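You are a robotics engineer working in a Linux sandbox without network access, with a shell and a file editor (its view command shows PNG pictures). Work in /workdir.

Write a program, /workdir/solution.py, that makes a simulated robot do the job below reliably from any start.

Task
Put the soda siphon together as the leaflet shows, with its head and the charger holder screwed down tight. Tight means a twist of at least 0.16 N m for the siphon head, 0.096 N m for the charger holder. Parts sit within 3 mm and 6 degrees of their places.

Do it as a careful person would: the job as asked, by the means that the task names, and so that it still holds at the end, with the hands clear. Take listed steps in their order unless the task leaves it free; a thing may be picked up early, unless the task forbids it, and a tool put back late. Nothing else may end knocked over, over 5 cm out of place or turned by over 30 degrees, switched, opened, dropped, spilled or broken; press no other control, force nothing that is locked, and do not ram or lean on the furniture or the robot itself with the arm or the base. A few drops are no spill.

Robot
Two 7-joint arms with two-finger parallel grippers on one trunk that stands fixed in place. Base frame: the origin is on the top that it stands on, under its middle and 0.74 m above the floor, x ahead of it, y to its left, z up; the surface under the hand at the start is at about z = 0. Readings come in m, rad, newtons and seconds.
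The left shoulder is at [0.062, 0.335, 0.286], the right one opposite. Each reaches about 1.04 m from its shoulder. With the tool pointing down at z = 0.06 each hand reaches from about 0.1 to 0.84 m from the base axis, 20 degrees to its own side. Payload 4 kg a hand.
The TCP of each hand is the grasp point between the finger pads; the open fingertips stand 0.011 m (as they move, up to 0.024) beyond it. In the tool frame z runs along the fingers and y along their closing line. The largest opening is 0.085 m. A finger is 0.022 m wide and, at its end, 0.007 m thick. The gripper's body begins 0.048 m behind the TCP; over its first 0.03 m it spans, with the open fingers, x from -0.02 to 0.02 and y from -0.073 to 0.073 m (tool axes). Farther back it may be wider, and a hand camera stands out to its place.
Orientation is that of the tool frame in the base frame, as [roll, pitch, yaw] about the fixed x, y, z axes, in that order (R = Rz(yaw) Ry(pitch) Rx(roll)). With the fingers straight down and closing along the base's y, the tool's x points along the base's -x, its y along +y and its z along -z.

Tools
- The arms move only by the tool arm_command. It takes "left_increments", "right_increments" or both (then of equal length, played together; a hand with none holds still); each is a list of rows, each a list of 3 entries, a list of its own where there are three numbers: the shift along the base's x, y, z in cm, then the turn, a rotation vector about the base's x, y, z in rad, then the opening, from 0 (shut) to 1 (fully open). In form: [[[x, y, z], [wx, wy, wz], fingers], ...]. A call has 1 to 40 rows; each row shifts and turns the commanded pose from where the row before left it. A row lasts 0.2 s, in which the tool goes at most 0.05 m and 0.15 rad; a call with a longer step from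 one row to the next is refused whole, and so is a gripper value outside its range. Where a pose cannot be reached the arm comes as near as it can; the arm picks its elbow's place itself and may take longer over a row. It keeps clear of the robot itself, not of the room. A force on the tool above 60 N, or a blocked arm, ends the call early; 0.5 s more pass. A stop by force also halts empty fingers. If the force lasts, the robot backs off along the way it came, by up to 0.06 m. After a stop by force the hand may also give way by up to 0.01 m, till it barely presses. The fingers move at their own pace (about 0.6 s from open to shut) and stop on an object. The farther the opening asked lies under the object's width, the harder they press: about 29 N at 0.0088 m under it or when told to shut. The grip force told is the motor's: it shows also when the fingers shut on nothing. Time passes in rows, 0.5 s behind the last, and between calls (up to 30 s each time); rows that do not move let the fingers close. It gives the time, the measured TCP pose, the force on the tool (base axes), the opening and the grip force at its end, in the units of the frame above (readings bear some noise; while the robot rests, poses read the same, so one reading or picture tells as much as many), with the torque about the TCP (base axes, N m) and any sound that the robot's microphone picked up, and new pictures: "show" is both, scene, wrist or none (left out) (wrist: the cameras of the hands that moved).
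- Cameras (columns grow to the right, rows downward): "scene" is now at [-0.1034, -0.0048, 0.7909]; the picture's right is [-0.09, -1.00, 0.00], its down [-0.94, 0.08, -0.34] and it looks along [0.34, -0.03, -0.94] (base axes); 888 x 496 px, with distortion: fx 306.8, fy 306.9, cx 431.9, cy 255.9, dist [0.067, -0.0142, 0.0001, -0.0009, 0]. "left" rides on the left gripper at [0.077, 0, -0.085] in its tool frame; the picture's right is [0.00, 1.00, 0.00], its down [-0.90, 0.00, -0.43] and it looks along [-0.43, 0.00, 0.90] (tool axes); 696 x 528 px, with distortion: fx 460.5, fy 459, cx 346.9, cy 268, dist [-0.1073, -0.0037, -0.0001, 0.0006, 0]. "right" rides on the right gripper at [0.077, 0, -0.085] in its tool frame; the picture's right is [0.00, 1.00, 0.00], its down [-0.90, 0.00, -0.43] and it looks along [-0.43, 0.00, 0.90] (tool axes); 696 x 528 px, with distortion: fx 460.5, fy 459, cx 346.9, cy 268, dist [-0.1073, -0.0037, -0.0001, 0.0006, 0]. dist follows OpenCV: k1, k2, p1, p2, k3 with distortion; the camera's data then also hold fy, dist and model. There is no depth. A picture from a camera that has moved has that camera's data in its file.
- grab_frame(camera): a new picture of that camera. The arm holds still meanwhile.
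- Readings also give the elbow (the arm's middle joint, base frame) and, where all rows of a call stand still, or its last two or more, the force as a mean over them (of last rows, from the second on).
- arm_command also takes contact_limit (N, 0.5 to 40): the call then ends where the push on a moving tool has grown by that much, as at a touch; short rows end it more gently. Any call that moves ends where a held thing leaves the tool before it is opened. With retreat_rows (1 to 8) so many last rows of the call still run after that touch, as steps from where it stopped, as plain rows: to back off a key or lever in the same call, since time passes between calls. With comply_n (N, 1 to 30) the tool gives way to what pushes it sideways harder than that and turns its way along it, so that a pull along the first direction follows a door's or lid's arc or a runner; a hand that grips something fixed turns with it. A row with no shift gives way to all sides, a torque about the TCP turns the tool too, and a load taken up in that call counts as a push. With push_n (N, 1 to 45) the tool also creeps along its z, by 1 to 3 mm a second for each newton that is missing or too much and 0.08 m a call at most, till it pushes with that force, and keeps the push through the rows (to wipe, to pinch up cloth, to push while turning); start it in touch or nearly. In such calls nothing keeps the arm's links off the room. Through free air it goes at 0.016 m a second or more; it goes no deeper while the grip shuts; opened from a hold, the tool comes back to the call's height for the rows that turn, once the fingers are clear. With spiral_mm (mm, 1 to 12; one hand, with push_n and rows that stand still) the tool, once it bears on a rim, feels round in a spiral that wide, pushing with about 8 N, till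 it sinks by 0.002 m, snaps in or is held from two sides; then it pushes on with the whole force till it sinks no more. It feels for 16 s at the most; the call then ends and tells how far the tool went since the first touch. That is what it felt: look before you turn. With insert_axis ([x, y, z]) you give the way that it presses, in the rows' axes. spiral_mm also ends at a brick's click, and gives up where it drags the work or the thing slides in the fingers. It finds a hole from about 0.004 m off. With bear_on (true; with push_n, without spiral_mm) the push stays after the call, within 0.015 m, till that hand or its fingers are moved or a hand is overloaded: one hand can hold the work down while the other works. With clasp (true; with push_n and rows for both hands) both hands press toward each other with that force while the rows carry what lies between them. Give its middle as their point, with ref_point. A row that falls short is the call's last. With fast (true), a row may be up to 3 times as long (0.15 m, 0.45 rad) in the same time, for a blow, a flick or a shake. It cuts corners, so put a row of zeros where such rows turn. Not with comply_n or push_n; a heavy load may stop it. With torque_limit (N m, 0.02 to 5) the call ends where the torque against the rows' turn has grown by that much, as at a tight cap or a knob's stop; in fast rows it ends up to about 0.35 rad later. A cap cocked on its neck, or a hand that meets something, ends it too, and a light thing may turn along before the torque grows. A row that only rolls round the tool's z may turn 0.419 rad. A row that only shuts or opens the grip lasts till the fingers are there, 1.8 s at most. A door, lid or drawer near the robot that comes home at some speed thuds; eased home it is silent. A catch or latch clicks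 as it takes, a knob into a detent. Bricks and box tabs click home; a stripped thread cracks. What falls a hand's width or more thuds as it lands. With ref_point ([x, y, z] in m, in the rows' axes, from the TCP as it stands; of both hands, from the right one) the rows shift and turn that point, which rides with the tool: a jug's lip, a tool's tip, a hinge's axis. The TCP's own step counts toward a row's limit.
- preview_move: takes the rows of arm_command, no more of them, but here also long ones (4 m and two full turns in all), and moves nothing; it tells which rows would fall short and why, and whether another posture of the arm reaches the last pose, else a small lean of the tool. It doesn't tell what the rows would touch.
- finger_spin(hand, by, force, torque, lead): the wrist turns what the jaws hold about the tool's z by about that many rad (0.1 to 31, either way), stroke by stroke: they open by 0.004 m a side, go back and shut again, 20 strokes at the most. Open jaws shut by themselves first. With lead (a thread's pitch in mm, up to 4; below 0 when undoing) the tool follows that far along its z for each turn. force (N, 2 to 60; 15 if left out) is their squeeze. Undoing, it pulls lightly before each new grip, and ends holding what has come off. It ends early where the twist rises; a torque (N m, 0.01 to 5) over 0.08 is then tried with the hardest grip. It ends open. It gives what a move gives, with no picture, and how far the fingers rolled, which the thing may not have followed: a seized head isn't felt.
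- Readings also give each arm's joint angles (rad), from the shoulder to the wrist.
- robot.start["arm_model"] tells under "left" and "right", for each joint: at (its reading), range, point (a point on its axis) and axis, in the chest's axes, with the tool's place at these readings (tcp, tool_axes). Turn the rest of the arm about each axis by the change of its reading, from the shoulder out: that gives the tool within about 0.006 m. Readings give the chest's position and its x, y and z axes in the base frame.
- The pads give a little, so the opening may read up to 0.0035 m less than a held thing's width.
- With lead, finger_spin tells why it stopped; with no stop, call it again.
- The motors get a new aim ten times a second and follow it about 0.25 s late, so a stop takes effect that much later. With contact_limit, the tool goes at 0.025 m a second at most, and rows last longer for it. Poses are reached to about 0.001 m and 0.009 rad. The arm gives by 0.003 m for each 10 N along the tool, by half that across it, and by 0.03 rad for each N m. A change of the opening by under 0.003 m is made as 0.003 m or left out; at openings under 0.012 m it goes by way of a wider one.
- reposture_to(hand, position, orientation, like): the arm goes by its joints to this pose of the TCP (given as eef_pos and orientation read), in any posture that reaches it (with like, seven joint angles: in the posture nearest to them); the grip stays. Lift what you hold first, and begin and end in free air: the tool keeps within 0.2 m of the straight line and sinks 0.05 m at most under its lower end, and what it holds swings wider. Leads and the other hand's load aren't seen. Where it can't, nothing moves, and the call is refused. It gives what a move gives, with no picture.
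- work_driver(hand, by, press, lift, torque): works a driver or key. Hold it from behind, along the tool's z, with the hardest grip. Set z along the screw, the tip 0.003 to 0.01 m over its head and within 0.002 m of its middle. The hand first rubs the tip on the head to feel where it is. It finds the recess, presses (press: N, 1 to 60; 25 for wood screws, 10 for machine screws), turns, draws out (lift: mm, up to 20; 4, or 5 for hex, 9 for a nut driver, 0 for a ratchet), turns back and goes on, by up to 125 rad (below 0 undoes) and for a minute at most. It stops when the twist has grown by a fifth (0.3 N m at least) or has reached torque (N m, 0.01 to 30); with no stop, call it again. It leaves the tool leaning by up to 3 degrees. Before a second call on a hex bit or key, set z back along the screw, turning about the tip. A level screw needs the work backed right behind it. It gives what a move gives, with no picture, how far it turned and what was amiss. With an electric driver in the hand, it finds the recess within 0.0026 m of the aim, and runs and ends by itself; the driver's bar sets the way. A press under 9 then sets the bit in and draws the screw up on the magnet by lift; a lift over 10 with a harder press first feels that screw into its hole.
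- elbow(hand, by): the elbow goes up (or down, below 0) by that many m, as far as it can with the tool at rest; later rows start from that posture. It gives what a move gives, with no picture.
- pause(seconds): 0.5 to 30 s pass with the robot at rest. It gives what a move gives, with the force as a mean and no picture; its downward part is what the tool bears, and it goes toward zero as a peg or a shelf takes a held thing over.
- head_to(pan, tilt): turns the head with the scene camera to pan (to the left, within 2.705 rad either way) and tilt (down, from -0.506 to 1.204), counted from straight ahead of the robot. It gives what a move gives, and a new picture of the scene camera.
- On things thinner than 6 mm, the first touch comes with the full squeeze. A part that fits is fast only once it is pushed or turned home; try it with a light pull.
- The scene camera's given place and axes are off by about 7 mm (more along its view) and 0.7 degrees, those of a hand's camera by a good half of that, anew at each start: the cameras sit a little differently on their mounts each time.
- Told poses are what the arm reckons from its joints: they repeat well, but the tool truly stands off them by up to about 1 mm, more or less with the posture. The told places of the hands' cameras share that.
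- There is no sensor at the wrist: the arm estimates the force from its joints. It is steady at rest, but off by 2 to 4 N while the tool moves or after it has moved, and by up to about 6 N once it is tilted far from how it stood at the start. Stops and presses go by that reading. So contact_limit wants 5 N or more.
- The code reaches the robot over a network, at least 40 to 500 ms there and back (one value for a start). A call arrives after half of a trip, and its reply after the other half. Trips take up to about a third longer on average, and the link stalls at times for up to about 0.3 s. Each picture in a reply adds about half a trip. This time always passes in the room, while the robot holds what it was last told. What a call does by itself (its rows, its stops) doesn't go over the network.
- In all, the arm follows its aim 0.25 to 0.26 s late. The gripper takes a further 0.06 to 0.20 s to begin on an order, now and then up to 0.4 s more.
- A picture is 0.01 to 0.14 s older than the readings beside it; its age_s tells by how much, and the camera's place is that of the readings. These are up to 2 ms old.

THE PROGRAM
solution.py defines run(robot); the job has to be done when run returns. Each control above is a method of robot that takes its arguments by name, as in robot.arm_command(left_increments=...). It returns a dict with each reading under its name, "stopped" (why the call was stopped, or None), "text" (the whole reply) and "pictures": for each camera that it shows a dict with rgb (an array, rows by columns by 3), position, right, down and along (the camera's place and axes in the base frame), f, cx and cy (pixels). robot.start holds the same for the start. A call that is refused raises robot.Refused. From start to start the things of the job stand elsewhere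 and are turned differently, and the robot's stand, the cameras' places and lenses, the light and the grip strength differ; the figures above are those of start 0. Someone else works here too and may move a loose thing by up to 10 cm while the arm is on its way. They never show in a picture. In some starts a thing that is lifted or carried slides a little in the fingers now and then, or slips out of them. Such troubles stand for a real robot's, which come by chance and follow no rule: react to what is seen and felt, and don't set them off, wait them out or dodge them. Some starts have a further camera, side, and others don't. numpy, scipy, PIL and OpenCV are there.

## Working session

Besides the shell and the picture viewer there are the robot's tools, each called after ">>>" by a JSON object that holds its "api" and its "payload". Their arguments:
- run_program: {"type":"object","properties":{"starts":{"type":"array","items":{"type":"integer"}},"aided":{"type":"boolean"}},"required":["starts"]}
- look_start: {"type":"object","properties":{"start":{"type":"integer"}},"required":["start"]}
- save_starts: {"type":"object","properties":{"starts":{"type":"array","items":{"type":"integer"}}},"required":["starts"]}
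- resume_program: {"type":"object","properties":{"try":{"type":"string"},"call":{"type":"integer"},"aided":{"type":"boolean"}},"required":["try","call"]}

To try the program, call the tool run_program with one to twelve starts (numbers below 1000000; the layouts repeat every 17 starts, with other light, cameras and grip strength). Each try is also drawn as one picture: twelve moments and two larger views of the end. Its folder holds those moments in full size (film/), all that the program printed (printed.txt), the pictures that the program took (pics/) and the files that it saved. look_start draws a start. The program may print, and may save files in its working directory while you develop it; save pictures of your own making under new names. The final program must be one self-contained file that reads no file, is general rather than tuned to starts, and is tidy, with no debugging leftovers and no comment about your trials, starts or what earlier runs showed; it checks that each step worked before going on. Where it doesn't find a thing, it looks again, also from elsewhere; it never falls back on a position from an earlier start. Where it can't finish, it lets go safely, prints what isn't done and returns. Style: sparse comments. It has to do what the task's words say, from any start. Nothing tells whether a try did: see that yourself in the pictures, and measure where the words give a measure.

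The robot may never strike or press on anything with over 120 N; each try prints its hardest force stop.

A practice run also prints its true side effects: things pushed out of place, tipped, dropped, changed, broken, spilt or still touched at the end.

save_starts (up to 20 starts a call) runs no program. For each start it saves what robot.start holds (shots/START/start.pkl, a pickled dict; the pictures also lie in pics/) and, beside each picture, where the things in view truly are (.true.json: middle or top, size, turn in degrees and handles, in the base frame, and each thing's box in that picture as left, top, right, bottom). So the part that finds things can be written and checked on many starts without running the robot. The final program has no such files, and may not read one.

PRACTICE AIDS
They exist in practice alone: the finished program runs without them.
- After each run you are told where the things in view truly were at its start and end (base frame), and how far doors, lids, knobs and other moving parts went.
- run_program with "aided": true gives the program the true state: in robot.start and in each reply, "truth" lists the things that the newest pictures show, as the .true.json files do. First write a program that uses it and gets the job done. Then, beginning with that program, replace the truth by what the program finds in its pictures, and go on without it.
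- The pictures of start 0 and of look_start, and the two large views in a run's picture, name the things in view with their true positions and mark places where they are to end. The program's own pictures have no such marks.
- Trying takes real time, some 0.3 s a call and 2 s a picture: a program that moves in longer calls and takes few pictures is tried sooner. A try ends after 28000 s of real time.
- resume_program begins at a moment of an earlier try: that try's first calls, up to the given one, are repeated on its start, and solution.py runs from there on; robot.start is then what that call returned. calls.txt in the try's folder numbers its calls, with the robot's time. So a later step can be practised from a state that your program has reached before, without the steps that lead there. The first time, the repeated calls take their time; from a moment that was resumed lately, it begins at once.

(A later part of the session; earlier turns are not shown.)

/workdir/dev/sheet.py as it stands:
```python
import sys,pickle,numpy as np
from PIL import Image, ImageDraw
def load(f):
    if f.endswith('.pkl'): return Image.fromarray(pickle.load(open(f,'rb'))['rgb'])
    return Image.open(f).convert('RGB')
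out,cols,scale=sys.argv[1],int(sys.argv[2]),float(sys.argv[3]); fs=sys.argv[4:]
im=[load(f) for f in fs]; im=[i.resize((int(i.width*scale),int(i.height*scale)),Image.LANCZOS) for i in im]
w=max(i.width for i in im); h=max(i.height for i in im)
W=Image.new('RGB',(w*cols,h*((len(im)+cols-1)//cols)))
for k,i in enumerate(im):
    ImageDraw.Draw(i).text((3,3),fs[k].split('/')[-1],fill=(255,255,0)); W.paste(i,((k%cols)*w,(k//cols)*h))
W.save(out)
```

View /workdir/pics/a.png

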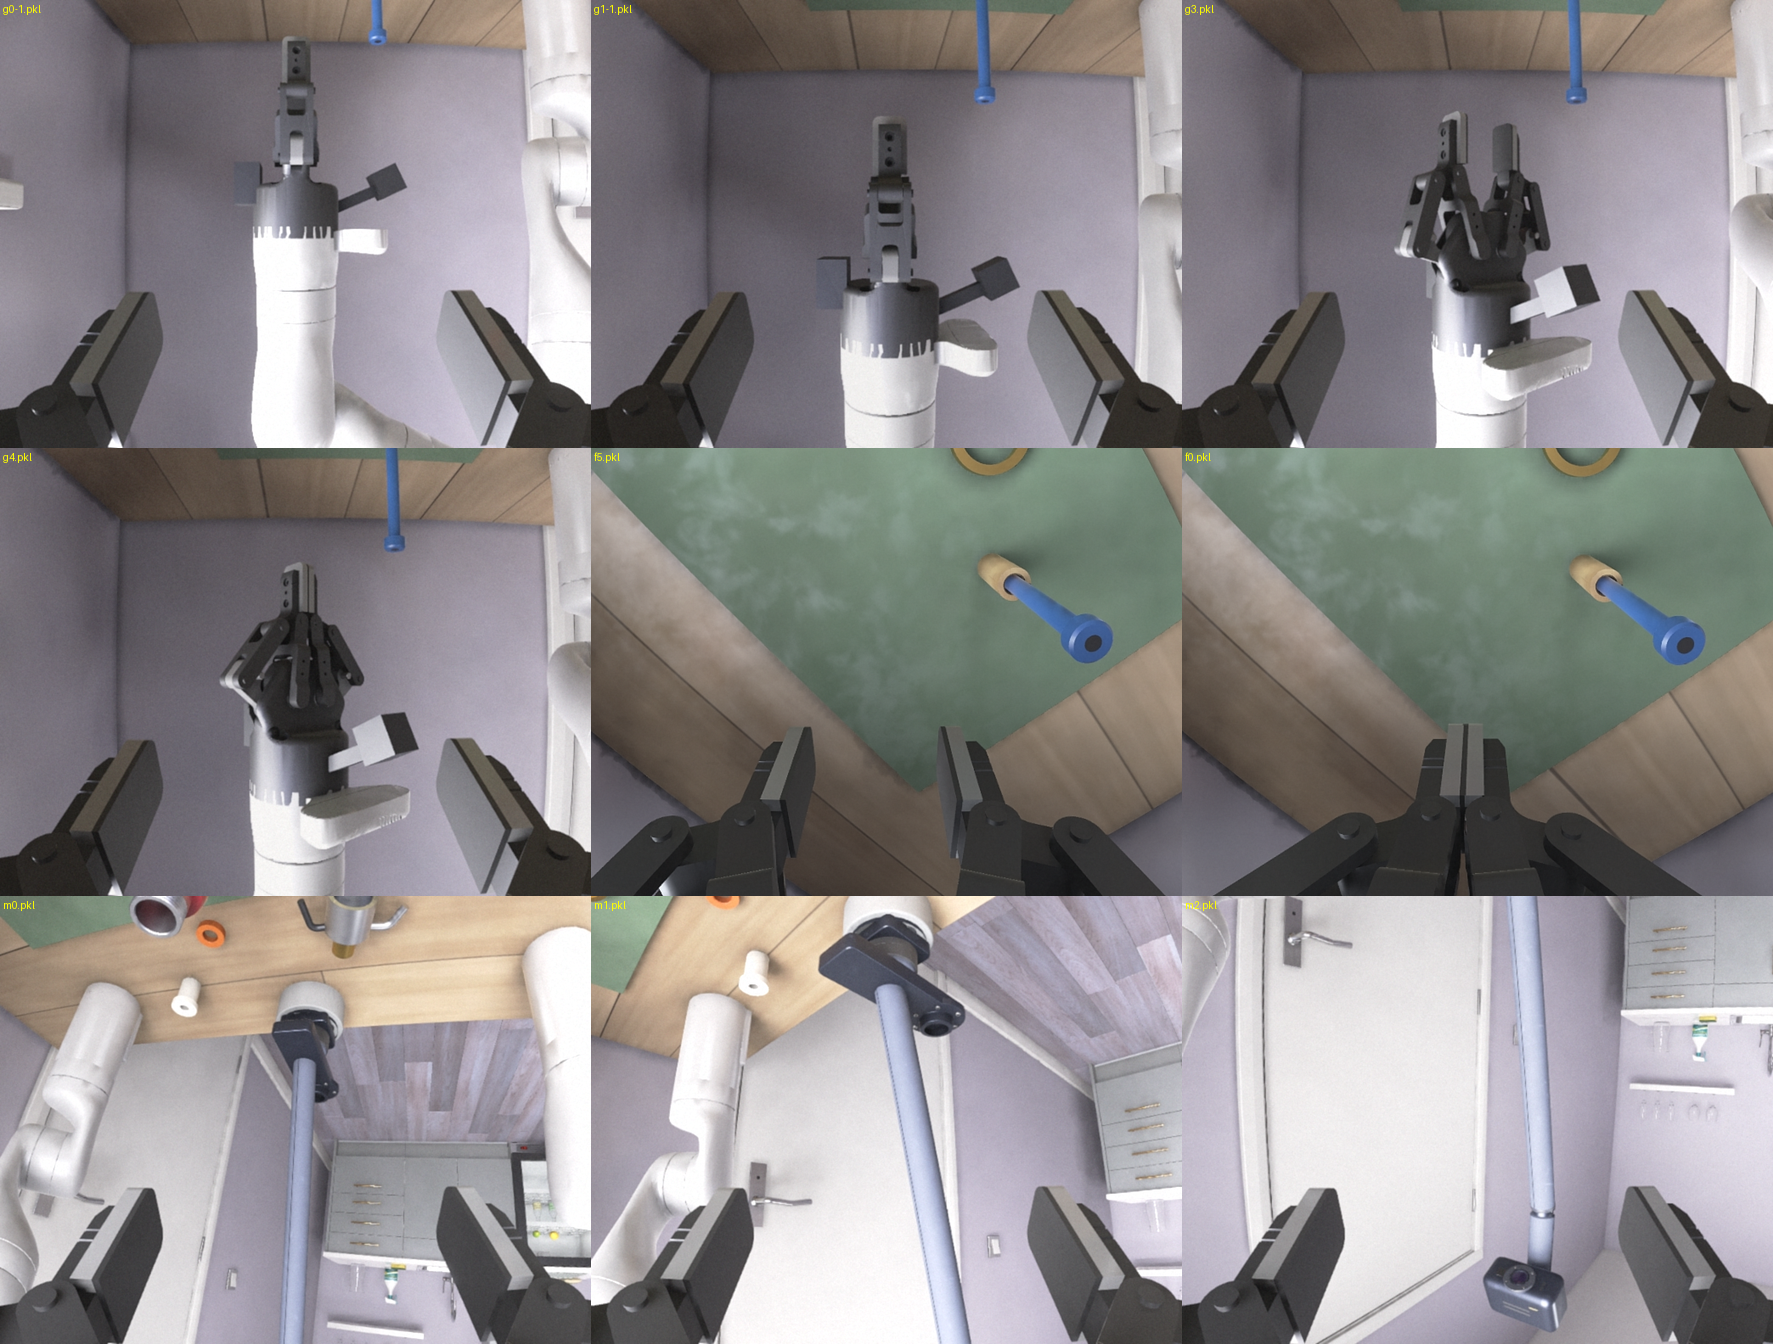

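```bash
cd /workdir; cat > dev/geo.py <<'EOF'
import numpy as np, cv2, pickle
from scipy.spatial.transform import Rotation as Rot
def L(f): return pickle.load(open(f,'rb'))
def K(p): return np.array([[p['f'],0,p['cx']],[0,p['fy'],p['cy']],[0,0,1]])
def RC(p): return np.c_[p['right'],p['down'],p['along']]
def ray(p,uv):
    x=cv2.undistortPoints(np.array([[uv]],float),K(p),np.array(p['dist'],float))[0,0]
    d=RC(p)@np.r_[x,1]; return np.array(p['position']),d/np.linalg.norm(d)
def tri(*a):
    A=np.zeros((3,3));b=np.zeros(3)
    for p,uv in a:
        o,d=ray(p,uv); M=np.eye(3)-np.outer(d,d); A+=M;b+=M@o
    return np.linalg.solve(A,b)
def onplane(p,uv,n,c):
    o,d=ray(p,uv); n=np.array(n,float); return o+d*(c-n@o)/(n@d)
def proj(p,X):
    X=(np.atleast_2d(X)-p['position'])@RC(p)
    return cv2.projectPoints(X.astype(float),np.zeros(3),np.zeros(3),K(p),np.array(p['dist'],float))[0][:,0]
EOF
cd runs/004_start4; python3 -c "
import sys; sys.path.insert(0,'/workdir/dev')
from geo import *
np.set_printoptions(precision=3,suppress=True)
m0,m1,m2=L('m0.pkl'),L('m1.pkl'),L('m2.pkl')
def s(x,y,c,r): return ((x-591*c)/.85,(y-448*r)/.85)
print('plate corners',tri((m0,s(275,1022,0,2)),(m1,s(819,958,1,2))),tri((m0,s(313,1021,0,2)),(m1,s(848,935,1,2))))
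print('pole foot',tri((m0,s(304,1062,0,2)),(m1,s(889,990,1,2))))
print('knob',tri((m0,s(322,1096,0,2)),(m1,s(937,1027,1,2))))
for p,uv in [(m1,s(952,1340,1,2)),(m1,s(920,1160,1,2)),(m2,s(1523,900,2,2)),(m2,s(1542,1215,2,2)),(m2,s(1520,1277,2,2))]: print('pole',onplane(p,uv,(0,1,0),0))
print('pole w',onplane(m1,s(905,1160,1,2),(0,1,0),0),onplane(m1,s(936,1160,1,2),(0,1,0),0))
print('base',onplane(m0,s(280,1000,0,2),(1,0,0),0),onplane(m0,s(343,1000,0,2),(1,0,0),0),onplane(m0,s(311,981,0,2),(0,0,1),0))
for n,c,pts in [('g1-1',1,dict(tip=(889,118),cam1=(1002,257),cam2=(1019,287),cam3=(985,300),cam4=(971,268),box1=(816,258),box2=(818,308),body1=(841,285),body2=(938,285),vis1=(997,352),vis2=(997,375),fl=(866,240),fr=(915,240))),('g0-1',0,dict(w1=(254,300),w2=(336,300),w3=(252,430),w4=(335,400),vis=(388,240)))]:
    g=L(n+'.pkl'); r=g['read']; P=np.array(r['left_eef_pos']); R=Rot.from_euler('xyz',r['left_orientation']).as_matrix()
    for k,v in pts.items(): print(n,k,R.T@(onplane(g,s(*v,c,0),(0,1,0),0.2)-P))
"

```

```text
plate corners [0.073 0.021 0.09 ] [ 0.079 -0.032  0.098]
pole foot [-0.004 -0.001  0.102]
knob [-0.064 -0.016  0.126]
pole [-0.092  0.     0.455]
pole [-0.048  0.     0.278]
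pole [-0.076  0.     0.371]
pole [-0.164  0.     0.741]
pole [-0.108  0.     0.807]
pole w [-0.026  0.     0.281] [-0.074  0.     0.275]
base [ 0.     0.052 -0.015] [ 0.    -0.05  -0.004] [ 0.049 -0.012  0.   ]
g1-1 tip [ 0.002 -0.001  0.026]
g1-1 cam1 [ 0.089 -0.001 -0.082]
g1-1 cam2 [ 0.103 -0.001 -0.105]
g1-1 cam3 [ 0.076 -0.001 -0.115]
g1-1 cam4 [ 0.065 -0.001 -0.09 ]
g1-1 box1 [-0.055 -0.001 -0.082]
g1-1 box2 [-0.053 -0.001 -0.121]
g1-1 body1 [-0.035 -0.001 -0.103]
g1-1 body2 [ 0.039 -0.001 -0.103]
g1-1 vis1 [ 0.086 -0.001 -0.156]
g1-1 vis2 [ 0.086 -0.001 -0.175]
g1-1 fl [-0.016 -0.001 -0.068]
g1-1 fr [ 0.021 -0.001 -0.068]
g0-1 w1 [-0.035 -0.    -0.204]
g0-1 w2 [ 0.038 -0.001 -0.203]
g0-1 w3 [-0.038 -0.    -0.326]
g0-1 w4 [ 0.038 -0.    -0.296]
g0-1 vis [ 0.085 -0.001 -0.149]
```

```bash
cd /workdir; python3 -c "
import sys; sys.path.insert(0,'/workdir/dev')
from geo import *
np.set_printoptions(precision=3,suppress=True)
S=lambda s:L(f'shots/{s}/start.pkl')
print(onplane(S(0)['pictures']['left'],(553,307),(0,0,1),0))
for s,pts in {0:[(203,124),(146,408),(678,355)],1:[(236,110),(160,419),(776,409)],2:[(216,122),(150,437),(765,379)],4:[(234,101),(147,393),(751,402)],5:[(25,220),(661,206)],6:[(149,192),(697,317)],9:[(243,77),(62,365)]}.items():
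    print(s,[onplane(S(s)['pictures']['scene'],p,(0,0,1),0) for p in pts])
for s in range(17):
    d=S(s); print(s,d['left_eef_pos'],d['right_eef_pos'],d['left_joint angles'],d['right_joint angles'],d['pictures']['left']['rgb'].shape[:2],d['pictures']['left']['f'],d['pictures']['left']['dist'][0],d['pictures']['scene']['rgb'].shape[:2],d['pictures']['scene']['f'])
for s in range(17):
    d=S(s)
    for h in ('left','right'):
        p=d['pictures'][h]; R=Rot.from_euler('xyz',d[h+'_orientation']).as_matrix()
        if s<5: print(s,h,R.T@(p['position']-d[h+'_eef_pos']),R.T@p['along'],p['f'],p['cx'],p['cy'],p['model'],d['arm_model'][h]['point'][0],d['chest position'])
"
python3 dev/sheet.py pics/a.png 3 0.7 shots/{12,13,14,15,16,5}/pics/000_scene.png
```

```text
[0.679 0.628 0.   ]
0 [array([0.673, 0.639, 0.   ]), array([-0.123,  0.634,  0.   ]), array([-0.118, -0.59 ,  0.   ])]
1 [array([0.692, 0.531, 0.   ]), array([-0.099,  0.529,  0.   ]), array([-0.107, -0.676,  0.   ])]
2 [array([0.724, 0.526, 0.   ]), array([-0.063,  0.524,  0.   ]), array([-0.06 , -0.676,  0.   ])]
4 [array([0.733, 0.577, 0.   ]), array([-0.054,  0.571,  0.   ]), array([-0.06 , -0.631,  0.   ])]
5 [array([0.737, 0.489, 0.   ]), array([-0.063, -0.729,  0.   ])]
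6 [array([0.711, 0.534, 0.   ]), array([-0.103, -0.688,  0.   ])]
9 [array([0.665, 0.713, 0.   ]), array([-0.114,  0.722,  0.   ])]
0 [0.5285, 0.4222, 0.3023] [0.4561, -0.0609, 0.3619] [0.3, 0.482, 0.812, 1.37, -0.346, 1.435, -2.642] [0.103, 0.545, -0.932, 1.154, 0.429, 1.634, 2.211] (528, 696) 460.5 -0.1073 (496, 888) 306.8
1 [0.4014, 0.2234, 0.3018] [0.4487, -0.1024, 0.3181] [-0.658, 0.379, -1.304, 1.707, 0.375, 1.344, 2.428] [0.258, 0.374, -0.4, 1.393, 0.143, 1.405, 2.482] (528, 696) 460.5 -0.1073 (496, 888) 357.2
2 [0.5403, 0.0626, 0.3546] [0.4633, -0.2845, 0.3577] [0.367, 0.62, -0.325, 0.867, 0.187, 1.677, 2.527] [-0.679, 0.471, -1.265, 1.415, 0.447, 1.573, 2.59] (528, 696) 460.5 -0.1073 (496, 888) 365.7
3 [0.4461, 0.4413, 0.3289] [0.3745, -0.0366, 0.3291] [0.4, 0.278, 0.911, 1.559, -0.222, 1.412, -2.615] [0.667, 0.293, -0.112, 1.442, 0.033, 1.408, 2.363] (528, 696) 460.5 -0.1073 (496, 888) 408.1
4 [0.4749, 0.4096, 0.3609] [0.3725, -0.0517, 0.3971] [0.421, 0.319, 0.878, 1.401, -0.244, 1.532, -2.7] [0.723, 0.251, -0.003, 1.276, 0.002, 1.614, 2.414] (528, 696) 460.5 -0.1073 (496, 888) 358.3
5 [0.4596, -0.0168, 0.3799] [0.3968, -0.5572, 0.3757] [0.62, 0.557, -0.204, 0.878, 0.11, 1.717, 2.365] [-0.166, 0.234, 0.572, 1.4, -0.126, 1.545, -2.414] (528, 696) 460.5 -0.1073 (496, 888) 371.3
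6 [0.5407, 0.0522, 0.3191] [0.3265, -0.1869, 0.4002] [0.356, 0.637, -0.363, 0.96, 0.213, 1.576, 2.491] [0.454, -0.026, -0.033, 1.587, -0.002, 1.581, 2.653] (528, 696) 460.5 -0.1073 (496, 888) 330.9
7 [0.4745, 0.4362, 0.3635] [0.3763, 0.0058, 0.3253] [0.485, 0.4, 1.141, 1.382, -0.363, 1.583, -2.522] [0.81, 0.365, -0.003, 1.347, 0.002, 1.429, 2.327] (528, 696) 460.5 -0.1073 (496, 888) 372.7
8 [0.3801, 0.4985, 0.3291] [0.3689, 0.0731, 0.3435] [0.003, 0.131, 0.571, 1.665, -0.072, 1.368, -2.564] [0.927, 0.478, 0.021, 1.114, -0.01, 1.55, 2.234] (528, 696) 460.5 -0.1073 (496, 888) 387.6
9 [0.4312, 0.4986, 0.3517] [0.3734, 0.046, 0.3137] [0.155, 0.265, 0.787, 1.473, -0.187, 1.48, -2.51] [0.915, 0.435, 0.07, 1.276, -0.031, 1.431, 2.293] (528, 696) 460.5 -0.1073 (496, 888) 398.1
10 [0.4806, 0.4363, 0.3152] [0.3746, -0.0383, 0.3197] [0.469, 0.433, 1.1, 1.496, -0.387, 1.447, -2.505] [0.665, 0.295, -0.11, 1.47, 0.033, 1.381, 2.365] (528, 696) 460.5 -0.1073 (496, 888) 344.8
11 [0.42, 0.1882, 0.3202] [0.414, -0.2004, 0.3655] [-0.415, 0.368, -1.105, 1.576, 0.333, 1.401, 2.423] [-0.529, 0.372, -1.262, 1.478, 0.353, 1.546, 2.421] (528, 696) 460.5 -0.1073 (496, 888) 397.3
12 [0.5059, 0.4282, 0.3096] [0.3764, -0.004, 0.3393] [0.281, 0.414, 0.766, 1.426, -0.286, 1.415, -2.656] [0.792, 0.344, -0.009, 1.333, 0.003, 1.464, 2.34] (528, 696) 460.5 -0.1073 (496, 888) 306.9
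13 [0.4536, 0.0714, 0.3929] [0.4639, -0.2834, 0.3293] [0.403, 0.403, -0.297, 1.094, 0.113, 1.662, 2.475] [-0.714, 0.579, -1.414, 1.491, 0.572, 1.552, 2.459] (528, 696) 460.5 -0.1073 (496, 888) 408.2
14 [0.3651, 0.0917, 0.36] [0.4337, -0.3275, 0.3193] [0.445, 0.19, -0.269, 1.484, 0.051, 1.475, 2.429] [2.145, -0.724, 1.365, 1.667, 0.705, 1.632, 2.351] (528, 696) 460.5 -0.1073 (496, 888) 388.6
15 [0.4243, 0.1776, 0.3366] [0.3583, -0.1132, 0.401] [-0.016, 0.244, -0.532, 1.518, 0.126, 1.414, 2.62] [0.281, 0.152, -0.417, 1.407, 0.061, 1.595, 2.45] (528, 696) 460.5 -0.1073 (496, 888) 362.2
16 [0.3676, 0.5075, 0.3573] [0.4524, 0.0811, 0.3206] [-0.094, 0.099, 0.489, 1.602, -0.047, 1.452, -2.552] [0.822, 0.648, 0.037, 0.895, -0.023, 1.599, 2.347] (528, 696) 460.5 -0.1073 (496, 888) 313.8
0 left [ 0.077  0.    -0.085] [-0.431  0.     0.903] 460.5 346.9 268.0 radial [0.06, 0.33, -0.1283] [0.0001, -0.0, 0.2857]
0 right [ 0.077 -0.    -0.085] [-0.429 -0.     0.903] 460.5 346.9 268.0 radial [0.06, -0.33, -0.1283] [0.0001, -0.0, 0.2857]
1 left [ 0.077  0.    -0.085] [-0.43   0.001  0.903] 460.5 346.9 268.0 radial [0.06, 0.33, -0.1283] [0.0, -0.0001, 0.2858]
1 right [ 0.077 -0.    -0.084] [-0.43   0.001  0.903] 460.5 346.9 268.0 radial [0.06, -0.33, -0.1283] [0.0, -0.0001, 0.2858]
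2 left [ 0.077  0.    -0.085] [-0.431 -0.001  0.902] 460.5 346.9 268.0 radial [0.06, 0.33, -0.1283] [0.0002, -0.0, 0.2857]
2 right [ 0.076 -0.    -0.085] [-0.431 -0.001  0.903] 460.5 346.9 268.0 radial [0.06, -0.33, -0.1283] [0.0002, -0.0, 0.2857]
3 left [ 0.077 -0.001 -0.084] [-0.429 -0.001  0.903] 460.5 346.9 268.0 radial [0.06, 0.33, -0.1283] [0.0001, -0.0, 0.2857]
3 right [ 0.077 -0.    -0.085] [-0.43  -0.001  0.903] 460.5 346.9 268.0 radial [0.06, -0.33, -0.1283] [0.0001, -0.0, 0.2857]
4 left [ 0.076 -0.001 -0.084] [-0.43   0.001  0.903] 460.5 346.9 268.0 radial [0.06, 0.33, -0.1283] [0.0001, -0.0001, 0.2859]
4 right [ 0.077 -0.    -0.084] [-0.432  0.     0.902] 460.5 346.9 268.0 radial [0.06, -0.33, -0.1283] [0.0001, -0.0001, 0.2859]
```

View /workdir/pics/a.png

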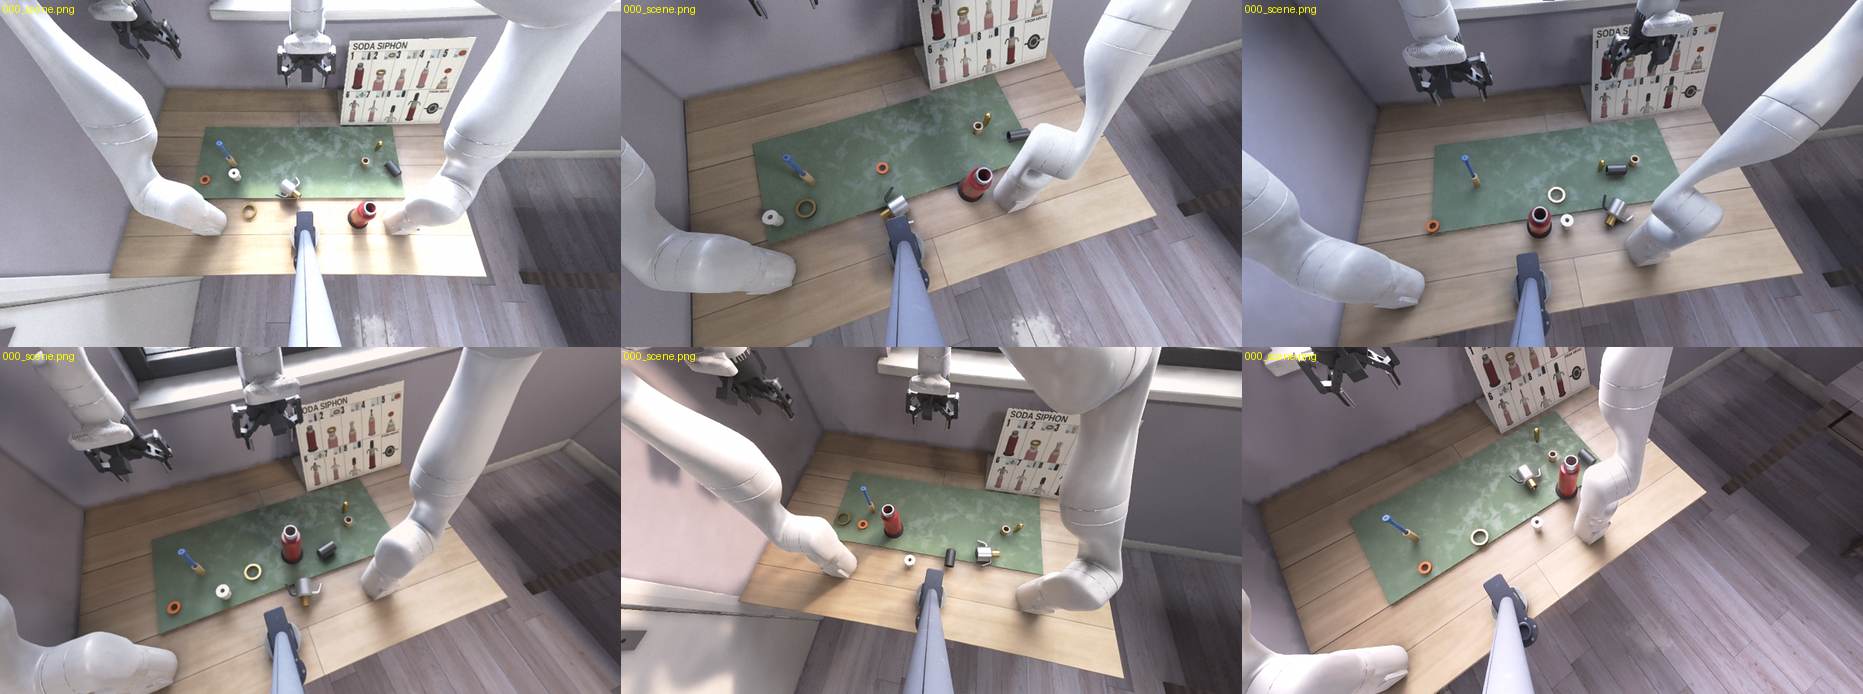

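```bash
mkdir -p /workdir/src; cd /workdir; cat > src/10_base.py <<'EOF'
"""Puts the soda siphon together as its leaflet shows."""
import cv2
import numpy as np
from scipy.optimize import least_squares
from scipy.spatial.transform import Rotation

UP = np.array([0.0, 0.0, 1.0])
HANDS = ('left', 'right')
OTHER = {'left': 'right', 'right': 'left'}


def unit(v):
    v = np.asarray(v, float)
    return v / np.maximum(np.linalg.norm(v, axis=-1, keepdims=True), 1e-12)


def turn(vector):
    return Rotation.from_rotvec(vector).as_matrix()


def rotvec(matrix):
    return Rotation.from_matrix(matrix).as_rotvec()


def heading(angle):
    return np.array([np.cos(angle), np.sin(angle), 0.0])


def angle_between(a, b):
    return float(np.arccos(np.clip(unit(a) @ unit(b), -1, 1)))


def swing(a, b):
    """The shortest rotation that takes direction a to direction b."""
    normal = np.cross(unit(a), unit(b))
    if np.linalg.norm(normal) < 1e-9:
        normal = frame_about(a)[:, 0]
    return turn(unit(normal) * angle_between(a, b))


def frame_about(z, x=None):
    z = unit(z)
    if x is None:
        x = np.eye(3)[np.argmin(np.abs(z))]
    x = unit(x - z * (z @ x))
    return np.column_stack([x, np.cross(z, x), z])


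class Pose:
    def __init__(self, p, R):
        self.p = np.array(p, float)
        self.R = np.array(R, float)

    def __matmul__(self, other):
        return Pose(self.p + self.R @ other.p, self.R @ other.R)

    @property
    def axis(self):
        return self.R[:, 2]

    def inv(self):
        return Pose(-self.R.T @ self.p, self.R.T)

    def map(self, points):
        return np.asarray(points, float) @ self.R.T + self.p

    def unmap(self, points):
        return (np.asarray(points, float) - self.p) @ self.R

    def shifted(self, by):
        return Pose(self.p + by, self.R)

    def along(self, by):
        return Pose(self.p + by * self.axis, self.R)

    def turned(self, R, about):
        return Pose(about + R @ (self.p - about), R @ self.R)

    def toward(self, other, share):
        return Pose(self.p + share * (other.p - self.p), turn(share * rotvec(other.R @ self.R.T)) @ self.R)
EOF
cat > src/20_arm.py <<'EOF'


# ---------------------------------------------------------------- arm kinematics

def skew(a):
    return np.array([[0, -a[2], a[1]], [a[2], 0, -a[0]], [-a[1], a[0], 0]])


def about_axis(axis, angles):
    k = skew(axis)
    return np.eye(3) + np.sin(angles)[:, None, None] * k + (1 - np.cos(angles))[:, None, None] * (k @ k)


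class Arm:
    """Kinematics of one arm, for many postures at once."""
    SWIVELS = np.radians(np.arange(-80, 81, 20))

    def __init__(self, start, hand):
        model = start['arm_model'][hand]
        chest = Pose(start['chest position'], np.array(start['chest axes']).T)
        self.limit = np.array(model['range'])
        self.zero = np.array(model['at'])
        self.point = chest.map(model['point'])
        self.axis = unit(np.array(model['axis']) @ chest.R.T)
        self.tool = Pose(chest.map(model['tcp']), Rotation.from_euler('xyz', start[hand + '_orientation']).as_matrix())
        points, axes, p, R = self.forward(np.zeros((1, 7)))
        self.zero, self.point, self.axis, self.tool = np.zeros(7), points[0], axes[0], Pose(p[0], R[0])
        self.upper, self.lower, self.reach = np.diff(np.r_[self.point[[1, 3, 5], 2], self.tool.p[2]])

    def forward(self, q):
        n = len(q)
        R, t = np.tile(np.eye(3), (n, 1, 1)), np.zeros((n, 3))
        points, axes = np.empty((n, 7, 3)), np.empty((n, 7, 3))
        for j in range(7):
            points[:, j] = R @ self.point[j] + t
            axes[:, j] = R @ self.axis[j]
            R = R @ about_axis(self.axis[j], q[:, j] - self.zero[j])
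            t = points[:, j] - R @ self.point[j]
        return points, axes, R @ self.tool.p + t, R @ self.tool.R

    def pose(self, q):
        _, _, p, R = self.forward(np.array([q]))
        return Pose(p[0], R[0])

    def settle(self, q, goal, steps=3):
        """Least joint motion from postures q to the goal; also tells which of them got there."""
        for step in range(steps + 1):
            points, axes, p, R = self.forward(q)
            miss = np.hstack([goal.p - p, 0.3 * rotvec(goal.R @ R.transpose(0, 2, 1))])
            if step == steps:
                return q, np.linalg.norm(miss, axis=1) < 0.002
            J = np.concatenate([np.cross(axes, p[:, None] - points), 0.3 * axes], axis=2)
            gram = J.transpose(0, 2, 1) @ J + 2e-5 * np.eye(6)
            q = q + np.clip((J @ np.linalg.solve(gram, miss[..., None]))[..., 0], -0.4, 0.4)

    def slack(self, q):
        return np.minimum(q - self.limit[:, 0], self.limit[:, 1] - q).min(axis=-1)

    def postures(self, goal, slack=0.1):
        """Postures with the elbow up that reach the goal."""
        shoulder = self.point[1]
        span = goal.p - self.reach * goal.axis - shoulder
        length = np.linalg.norm(span)
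        foot = (length ** 2 + self.upper ** 2 - self.lower ** 2) / (2 * length)
        if abs(foot) > 0.995 * self.upper:
            return np.empty((0, 7))
        frame = frame_about(span, UP + [1e-3, 0, 0])
        out = np.cos(self.SWIVELS)[:, None] * frame[:, 0] + np.sin(self.SWIVELS)[:, None] * frame[:, 1]
        elbow = np.tile(foot * frame[:, 2] + np.sqrt(self.upper ** 2 - foot ** 2) * out, (4, 1))
        n = len(elbow)
        bends = (np.repeat([1, 1, -1, -1], n // 4), np.ones(n), np.repeat([1, -1, 1, -1], n // 4))
        q, R = np.zeros((n, 7)), np.tile(np.eye(3), (n, 1, 1))
        for j, link, bend in zip((0, 2, 4), (elbow, span - elbow, np.tile(goal.axis, (n, 1))), bends):
            local = np.einsum('nij,ni->nj', R, unit(link))
            lean = np.cross(self.axis[j + 1], UP)
            side = np.cross(self.axis[j], lean)
            q[:, j] = np.arctan2(bend * (local @ side), bend * (local @ lean))
            q[:, j + 1] = bend * np.arccos(np.clip(local[:, 2], -1, 1))
            R = R @ about_axis(self.axis[j], q[:, j]) @ about_axis(self.axis[j + 1], q[:, j + 1])
        q[:, 6] = rotvec(R.transpose(0, 2, 1) @ goal.R @ self.tool.R.T) @ self.axis[6]
        q, reached = self.settle(q, goal)
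        q = (q + np.pi) % (2 * np.pi) - np.pi
        return q[reached & (self.slack(q) > slack)]
EOF
cat > dev/build.sh <<'EOF'
#!/bin/bash
cd /workdir; cat src/*.py > dev/sol.py
if [ -n "$1" ]; then cat dev/sol.py "$1" > solution.py; else cp dev/sol.py solution.py; fi
EOF
chmod +x dev/build.sh; dev/build.sh; cd dev; python3 -c "
from sol import *; from geo import L
import time
np.set_printoptions(precision=3,suppress=True,linewidth=150)
s=L('../shots/0/start.pkl'); s2=L('../shots/14/start.pkl')
for h in HANDS:
    a=Arm(s,h); print(a.point,a.axis,a.tool.p,a.tool.R,a.upper,a.lower,a.reach)
    P=a.pose(s2[h+'_joint angles']); print(P.p,s2[h+'_eef_pos'],Rotation.from_matrix(P.R).as_euler('xyz'),s2[h+'_orientation'])
    t=time.time(); Q=a.postures(P); print(time.time()-t,len(Q)); print(Q[:6],s2[h+'_joint angles'])
"
```

```text
[[0.06  0.33  0.157]
 [0.06  0.335 0.286]
 [0.06  0.342 0.496]
 [0.06  0.335 0.706]
 [0.06  0.329 0.915]
 [0.06  0.329 1.021]
 [0.06  0.329 1.188]] [[ 0.  0. -1.]
 [-0.  1.  0.]
 [-0.  0.  1.]
 [ 0.  1. -0.]
 [-0.  0.  1.]
 [-0.  1. -0.]
 [-0.  0.  1.]] [0.06  0.329 1.33 ] [[-1.  0. -0.]
 [-0. -1. -0.]
 [-0. -0.  1.]] 0.4207856880715732 0.31441430371975987 0.30949999075206946
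[0.365 0.092 0.36 ] [0.3651, 0.0917, 0.36] [ 3.141 -0.     3.14 ] [-3.141, 0.0, 3.14]
0.0022420883178710938 27
[[-0.125  0.888 -1.943  1.466  0.88   1.925  1.541]
 [-0.206  0.701 -1.712  1.464  0.705  1.744  1.74 ]
 [-0.223  0.507 -1.442  1.464  0.503  1.602  1.96 ]
 [-0.077  0.314 -1.017  1.468  0.266  1.508  2.208]
 [ 0.662  0.177  0.001  1.491  0.     1.474  2.483]
 [ 1.455  0.244  1.035  1.516 -0.209  1.501  2.725]] [0.445, 0.19, -0.269, 1.484, 0.051, 1.475, 2.429]
[[ 0.06  -0.33   0.157]
 [ 0.06  -0.335  0.286]
 [ 0.06  -0.342  0.496]
 [ 0.06  -0.335  0.706]
 [ 0.06  -0.329  0.915]
 [ 0.06  -0.329  1.021]
 [ 0.06  -0.329  1.188]] [[ 0.  0.  1.]
 [-0.  1.  0.]
 [ 0.  0. -1.]
 [ 0.  1.  0.]
 [ 0.  0. -1.]
 [ 0.  1.  0.]
 [ 0.  0. -1.]] [ 0.06  -0.329  1.33 ] [[-1.     0.001  0.001]
 [-0.001 -1.    -0.001]
 [ 0.001 -0.001  1.   ]] 0.42079953559688027 0.3144074121133257 0.30950029297708936
[ 0.434 -0.327  0.319] [0.4337, -0.3275, 0.3193] [ 3.138  0.001 -3.14 ] [3.14, -0.002, 3.142]
0.0019021034240722656 32
[[ 0.931  0.891  2.024  1.667 -0.817  1.856 -2.129]
 [ 1.025  0.68   1.816  1.669 -0.66   1.649 -2.341]
 [ 1.056  0.456  1.561  1.669 -0.46   1.48  -2.59 ]
 [ 0.886  0.247  1.122  1.666 -0.229  1.373 -2.869]
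 [-0.81   0.323 -1.089  1.615  0.288  1.38   2.831]
 [-0.934  0.528 -1.473  1.613  0.525  1.485  2.57 ]] [2.145, -0.724, 1.365, 1.667, 0.705, 1.632, 2.351]
```

```bash
cd /workdir; cat > dev/xlib.py <<'EOF'

import pickle
np.set_printoptions(precision=3,suppress=True,linewidth=170)
XCAM=Pose([0.077,0,-0.085],np.array([[0,1,0],[-0.9025,0,-0.4307],[-0.4307,0,0.9025]]).T)
class X:
    def __init__(s,r):
        s.r=r; s.o=r.start
        st=r.start
        if 'arm_model' not in st: st=pickle.load(open('/workdir/shots/4/start.pkl','rb'))
        s.arm={h:Arm(st,h) for h in HANDS}
    def pose(s,h): return Pose(s.o[h+'_eef_pos'],Rotation.from_euler('xyz',s.o[h+'_orientation']).as_matrix())
    def q(s,h): return np.array(s.o[h+'_joint angles'])
    def move(s,h,G,g=1,step=0.04,**k):
        P=s.pose(h); d=G.p-P.p; w=rotvec(G.R@P.R.T)
        n=int(max(1,np.ceil(np.linalg.norm(d)/step),np.ceil(np.linalg.norm(w)/0.13)))
        q=s.q(h)[None]
        for i in range(1,n+1): q,_=s.arm[h].settle(q,P.toward(G,i/n))
        s.o=s.r.arm_command(**{h+'_increments':[[list(d/n*100),list(w/n),g]]*n},**k)
        P=s.pose(h)
        print('move',h,G.p,'err',np.round((P.p-G.p)*1000,1),rotvec(P.R@G.R.T),s.o['stopped'],'dq',np.round(s.q(h)-q[0],2),'F',s.o[h+'_contact_force'],s.o[h+'_opening'],s.o[h+'_finger_force'],s.o['clock'])
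        return s.o
    def grip(s,h,g): return s.move(h,s.pose(h),g)
    def rep(s,h,Gs):
        best=None
        for G in Gs:
            Q=s.arm[h].postures(G,0.15)
            if not len(Q): continue
            pts=s.arm[h].forward(Q)[0]
            c=np.abs(Q-s.q(h)).sum(1)-10*pts[:,3,2]+3*(Q[:,5]<0)
            if best is None or c.min()<best[0]: best=(c.min(),G,Q[c.argmin()])
        if best is None: print('no posture'); return None
        _,G,q=best
        try: s.o=s.r.reposture_to(hand=h,position=list(G.p),orientation=list(Rotation.from_matrix(G.R).as_euler('xyz')),like=list(q))
        except s.r.Refused as e: print('refused',e); return None
        P=s.pose(h)
        print('rep',h,G.p,'err',np.round((P.p-G.p)*1000,1),rotvec(P.R@G.R.T),s.o['stopped'],'dq',np.round(s.q(h)-q,2),s.o['clock'])
        return G
    def snap(s,h,tag):
        o=s.r.grab_frame(camera=h)
        p=dict(o['pictures'][h]); p['truth']=o.get('truth'); p['read']={k:v for k,v in s.o.items() if k not in('pictures','truth','text')}
        pickle.dump(p,open(f'{tag}.pkl','wb')); return p
def xlook(t,d,az,el,flip=1):
    a=-(np.cos(el)*heading(az)+np.sin(el)*UP)
    r=flip*heading(az+np.pi/2)
    return Pose(np.array(t)-d*a,np.c_[r,np.cross(a,r),a])@XCAM.inv()
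def xdown(p,yaw): return Pose(p,frame_about(-UP,heading(yaw)))
EOF
cat dev/xlib.py > dev/e.py; cat >> dev/e.py <<'EOF'
def run(robot):
    x=X(robot); T={t['name']:np.array(t['centre']) for t in robot.start['truth']}
    r=np.radians
    for h,n,views in [('right','soda charger',[(.15,0,20),(.15,-20,50)]),('right','charger holder',[(.17,113,35),(.17,113,89),(.17,23,45)]),
        ('right','siphon head',[(.19,-108,89),(.19,-108,55),(.2,-18,45)]),
        ('right','siphon bottle',[(.25,-30,15),(.25,-30,60)]),
        ('left','neck collar',[(.16,60,89),(.16,150,50)]),('left','rubber seal',[(.16,60,89),(.16,80,50)])]:
        for i,(d,az,el) in enumerate(views):
            G=xlook(T[n],d,r(az),r(el))
            if x.pose(h).p[2]<0.28: x.move(h,Pose(np.r_[x.pose(h).p[:2],0.3],x.pose(h).R))
            if x.rep(h,[Pose(np.r_[G.p[:2],0.3],G.R)]) is None: continue
            x.move(h,G,contact_limit=15) if 0 else x.move(h,G)
            x.snap(h,n.split()[1]+str(i))
        if n=='siphon bottle':
            x.move(h,Pose(np.r_[x.pose(h).p[:2],0.35],x.pose(h).R)); x.rep(h,[xdown((0.35,-0.35,0.35),np.pi)])
EOF
dev/build.sh dev/e.py
```

```text
(no output)
```

>>> {"api": "run_program", "payload": {"starts": [4], "aided": true}}

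```text
start 4: the program ran to its end; ended at 79 s after 30 calls; force stops 2, the hardest at 70 N; side effects: none; picture: runs/005_start4/film.png
truly, at the start (base frame, m): siphon bottle middle [0.3, 0.028, 0.09], turned -146.0 degrees; neck collar middle [0.286, 0.155, 0.015], turned -88.0 degrees; level sleeve middle [0.073, 0.168, 0.025], turned 102.0 degrees; riser tube middle [0.337, 0.232, 0.091], turned -90.0 degrees; rubber seal middle [0.155, 0.095, 0.005], turned -130.0 degrees; soda charger middle [0.324, -0.148, 0.042], turned -65.0 degrees; siphon head middle [0.153, -0.083, 0.025], turned -108.0 degrees; charger holder middle [0.277, -0.289, 0.027], turned 113.0 degrees; green work board middle [0.357, -0.028, 0.035], turned -90.0 degrees
truly, at the end (base frame, m): siphon bottle middle [0.3, 0.028, 0.09], turned -146.0 degrees; neck collar middle [0.286, 0.155, 0.015], turned -88.0 degrees; level sleeve middle [0.073, 0.168, 0.025], turned 102.0 degrees; rubber seal middle [0.155, 0.095, 0.005], turned -130.0 degrees; soda charger middle [0.356, -0.17, 0.018], turned -125.0 degrees; siphon head middle [0.151, -0.087, 0.025], turned -107.0 degrees; charger holder middle [0.276, -0.287, 0.027], turned 118.0 degrees; green work board middle [0.357, -0.028, 0.035], turned -90.0 degrees; siphon leaflet middle [0.627, -0.418, 0.133], turned -90.0 degrees
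.6
move right [ 0.142 -0.116  0.3  ] err [ 0.3 -0.3 -0.4] [0.    0.001 0.   ] None dq [-0.02  0.   -0.    0.   -0.01 -0.01  0.02] F [-1.0, -0.9, 0.9] 0.0851 0.1 35.7
no posture
rep right [ 0.236 -0.11   0.3  ] err [ 0.1 -0.3  0.1] [ 0.004 -0.002  0.001] None dq [-0.01 -0.05 -0.07  0.    0.04 -0.01 -0.07] 43.0
move right [ 0.236 -0.11   0.065] err [ 1.3  2.  19.7] [-0.04  -0.114  0.004] stopped in row 6 (right hand): the force on the tool passed its limit at 68 N (the readings are from after the stop); the commanded pose is now the measured one dq [ 0.01  0.12 -0.04  0.07  0.01 -0.06 -0.06] F [2.7, -2.5, -1.0] 0.0851 0.0 45.1
move right [ 0.237 -0.108  0.3  ] err [-0.3  0.5  1.5] [ 0.007  0.016 -0.001] None dq [ 0.   -0.01  0.01 -0.   -0.01  0.    0.01] F [2.8, -2.1, -2.6] 0.0851 0.1 47.0
refused it found no way there; nothing moved
rep right [ 0.385 -0.021  0.3  ] err [0.1 0.3 0.2] [-0.002  0.005 -0.001] None dq [ 0.   -0.02 -0.02 -0.    0.02  0.01 -0.02] 49.1
move right [ 0.385 -0.021  0.195] err [-0.4 -0.3 -0.6] [ 0.002 -0.001  0.002] None dq [-0.   -0.01 -0.01  0.    0.01  0.   -0.01] F [1.6, -1.8, -1.5] 0.0851 0.1 50.3
move right [ 0.385 -0.022  0.35 ] err [-0.2  0.2  0.7] [-0.002 -0.004  0.   ] None dq [ 0.  0.  0. -0.  0.  0. -0.] F [2.2, -2.0, -0.6] 0.0851 0.0 51.9
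rep right [ 0.35 -0.35  0.35] err [-0.3 -0.6 -0.1] [-0.    -0.002  0.002] None dq [-0.    0.   -0.    0.   -0.   -0.    0.01] 55.4
rep left [0.303 0.184 0.3  ] err [0.3 0.3 0.2] [0.001 0.003 0.005] None dq [ 0.06 -0.    0.06 -0.   -0.    0.   -0.  ] 70.1
move left [0.303 0.184 0.065] err [ 6.1  0.3 45. ] [ 0.029 -0.041 -0.003] stopped in row 6 (left hand): the force on the tool passed its limit at 70 N (the readings are from after the stop); the commanded pose is now the measured one dq [-0.01 -0.15 -0.04 -0.03  0.15  0.08 -0.21] F [0.1, -0.7, 2.0] 0.0851 0.2 72.0
move left [0.309 0.184 0.3  ] err [ 0.1 -0.1  0.2] [-0.009  0.007  0.001] None dq [-0.04  0.01 -0.03 -0.   -0.01  0.    0.01] F [0.2, -1.1, -0.7] 0.0851 0.1 73.7
no posture
rep left [0.172 0.124 0.3  ] err [-0.1 -0.4  0.3] [ 0.002  0.    -0.   ] None dq [-0.    0.   -0.01 -0.    0.    0.   -0.  ] 75.4
move left [0.172 0.124 0.055] err [-0.3 -0.  88.9] [ 0.003  0.002 -0.   ] None dq [-0.14 -0.4  -0.13 -0.12  0.89  0.25 -1.01] F [-0.5, -0.7, 1.1] 0.0851 0.1 77.5
move left [0.172 0.124 0.3  ] err [0.4 0.9 0.4] [-0.008 -0.005  0.003] None dq [-0.02 -0.01 -0.    0.   -0.01  0.    0.02] F [-1.5, -1.6, -0.1] 0.0851 0.0 78.9
no posture
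```

```bash
cd /workdir/runs/005_start4; ls *.pkl; cut -c1-200 printed.txt | head -14; python3 ../../dev/sheet.py ../../pics/a.png 3 0.9 *.pkl
```

```text
bottle1.pkl
collar0.pkl
head0.pkl
head2.pkl
holder0.pkl
holder1.pkl
seal0.pkl
no posture
no posture
rep right [ 0.25  -0.226  0.3  ] err [ 0.1  0.  -0.3] [-0.001  0.002 -0.001] None dq [ 0.02  0.    0.04  0.   -0.   -0.01  0.02] 15.9
move right [ 0.25  -0.226  0.035] err [-0.1 -2.2  9.5] [ 0.126  0.052 -0.004] None dq [ 0.32 -0.05  0.46  0.11 -0.34 -0.29  0.45] F [3.2, -8.1, 35.5] 0.0851 0.1 17.9
move right [ 0.25  -0.229  0.3  ] err [ 0.1  2.9 -9.4] [-0.122 -0.053  0.004] None dq [-0.03  0.13 -0.04  0.    0.01  0.   -0.05] F [4.3, -3.9, -2.9] 0.0851 0.0 20.0
rep right [ 0.264 -0.258  0.3  ] err [-0.  -0.1  0. ] [ 0.     0.004 -0.001] None dq [-0.16  0.07 -0.07 -0.   -0.04 -0.05  0.09] 23.2
move right [ 0.264 -0.258  0.087] err [ 0.2 -0.5 -0.4] [-0.002 -0.004  0.002] None dq [-0.04 -0.02 -0.07  0.    0.1  -0.   -0.12] F [1.4, -1.9, -0.2] 0.0851 0.0 25.2
move right [ 0.264 -0.258  0.3  ] err [-0.1  0.4  0.2] [0.005 0.    0.001] None dq [-0.19  0.07 -0.11 -0.   -0.04 -0.05  0.09] F [0.5, 0.0, -0.9] 0.0851 0.0 27.1
no posture
rep right [ 0.142 -0.116  0.3  ] err [-0.  -0.3 -0.1] [ 0.001 -0.001 -0.002] None dq [-0.08  0.01 -0.02  0.   -0.04 -0.03  0.07] 33.0
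move right [ 0.142 -0.116  0.105] err [ -0.3   0.1 132.4] [ 0.001  0.    -0.003] None dq [ 0.52 -0.74  0.09 -0.4   0.18  1.16 -0.45] F [-1.0, -0.2, 1.0] 0.0851 0.1 34.6
move right [ 0.142 -0.116  0.3  ] err [ 0.3 -0.3 -0.4] [0.    0.001 0.   ] None dq [-0.02  0.   -0.    0.   -0.01 -0.01  0.02] F [-1.0, -0.9, 0.9] 0.0851 0.1 35.7
no posture
rep right [ 0.236 -0.11   0.3  ] err [ 0.1 -0.3  0.1] [ 0.004 -0.002  0.001] None dq [-0.01 -0.05 -0.07  0.    0.04 -0.01 -0.07] 43.0
```

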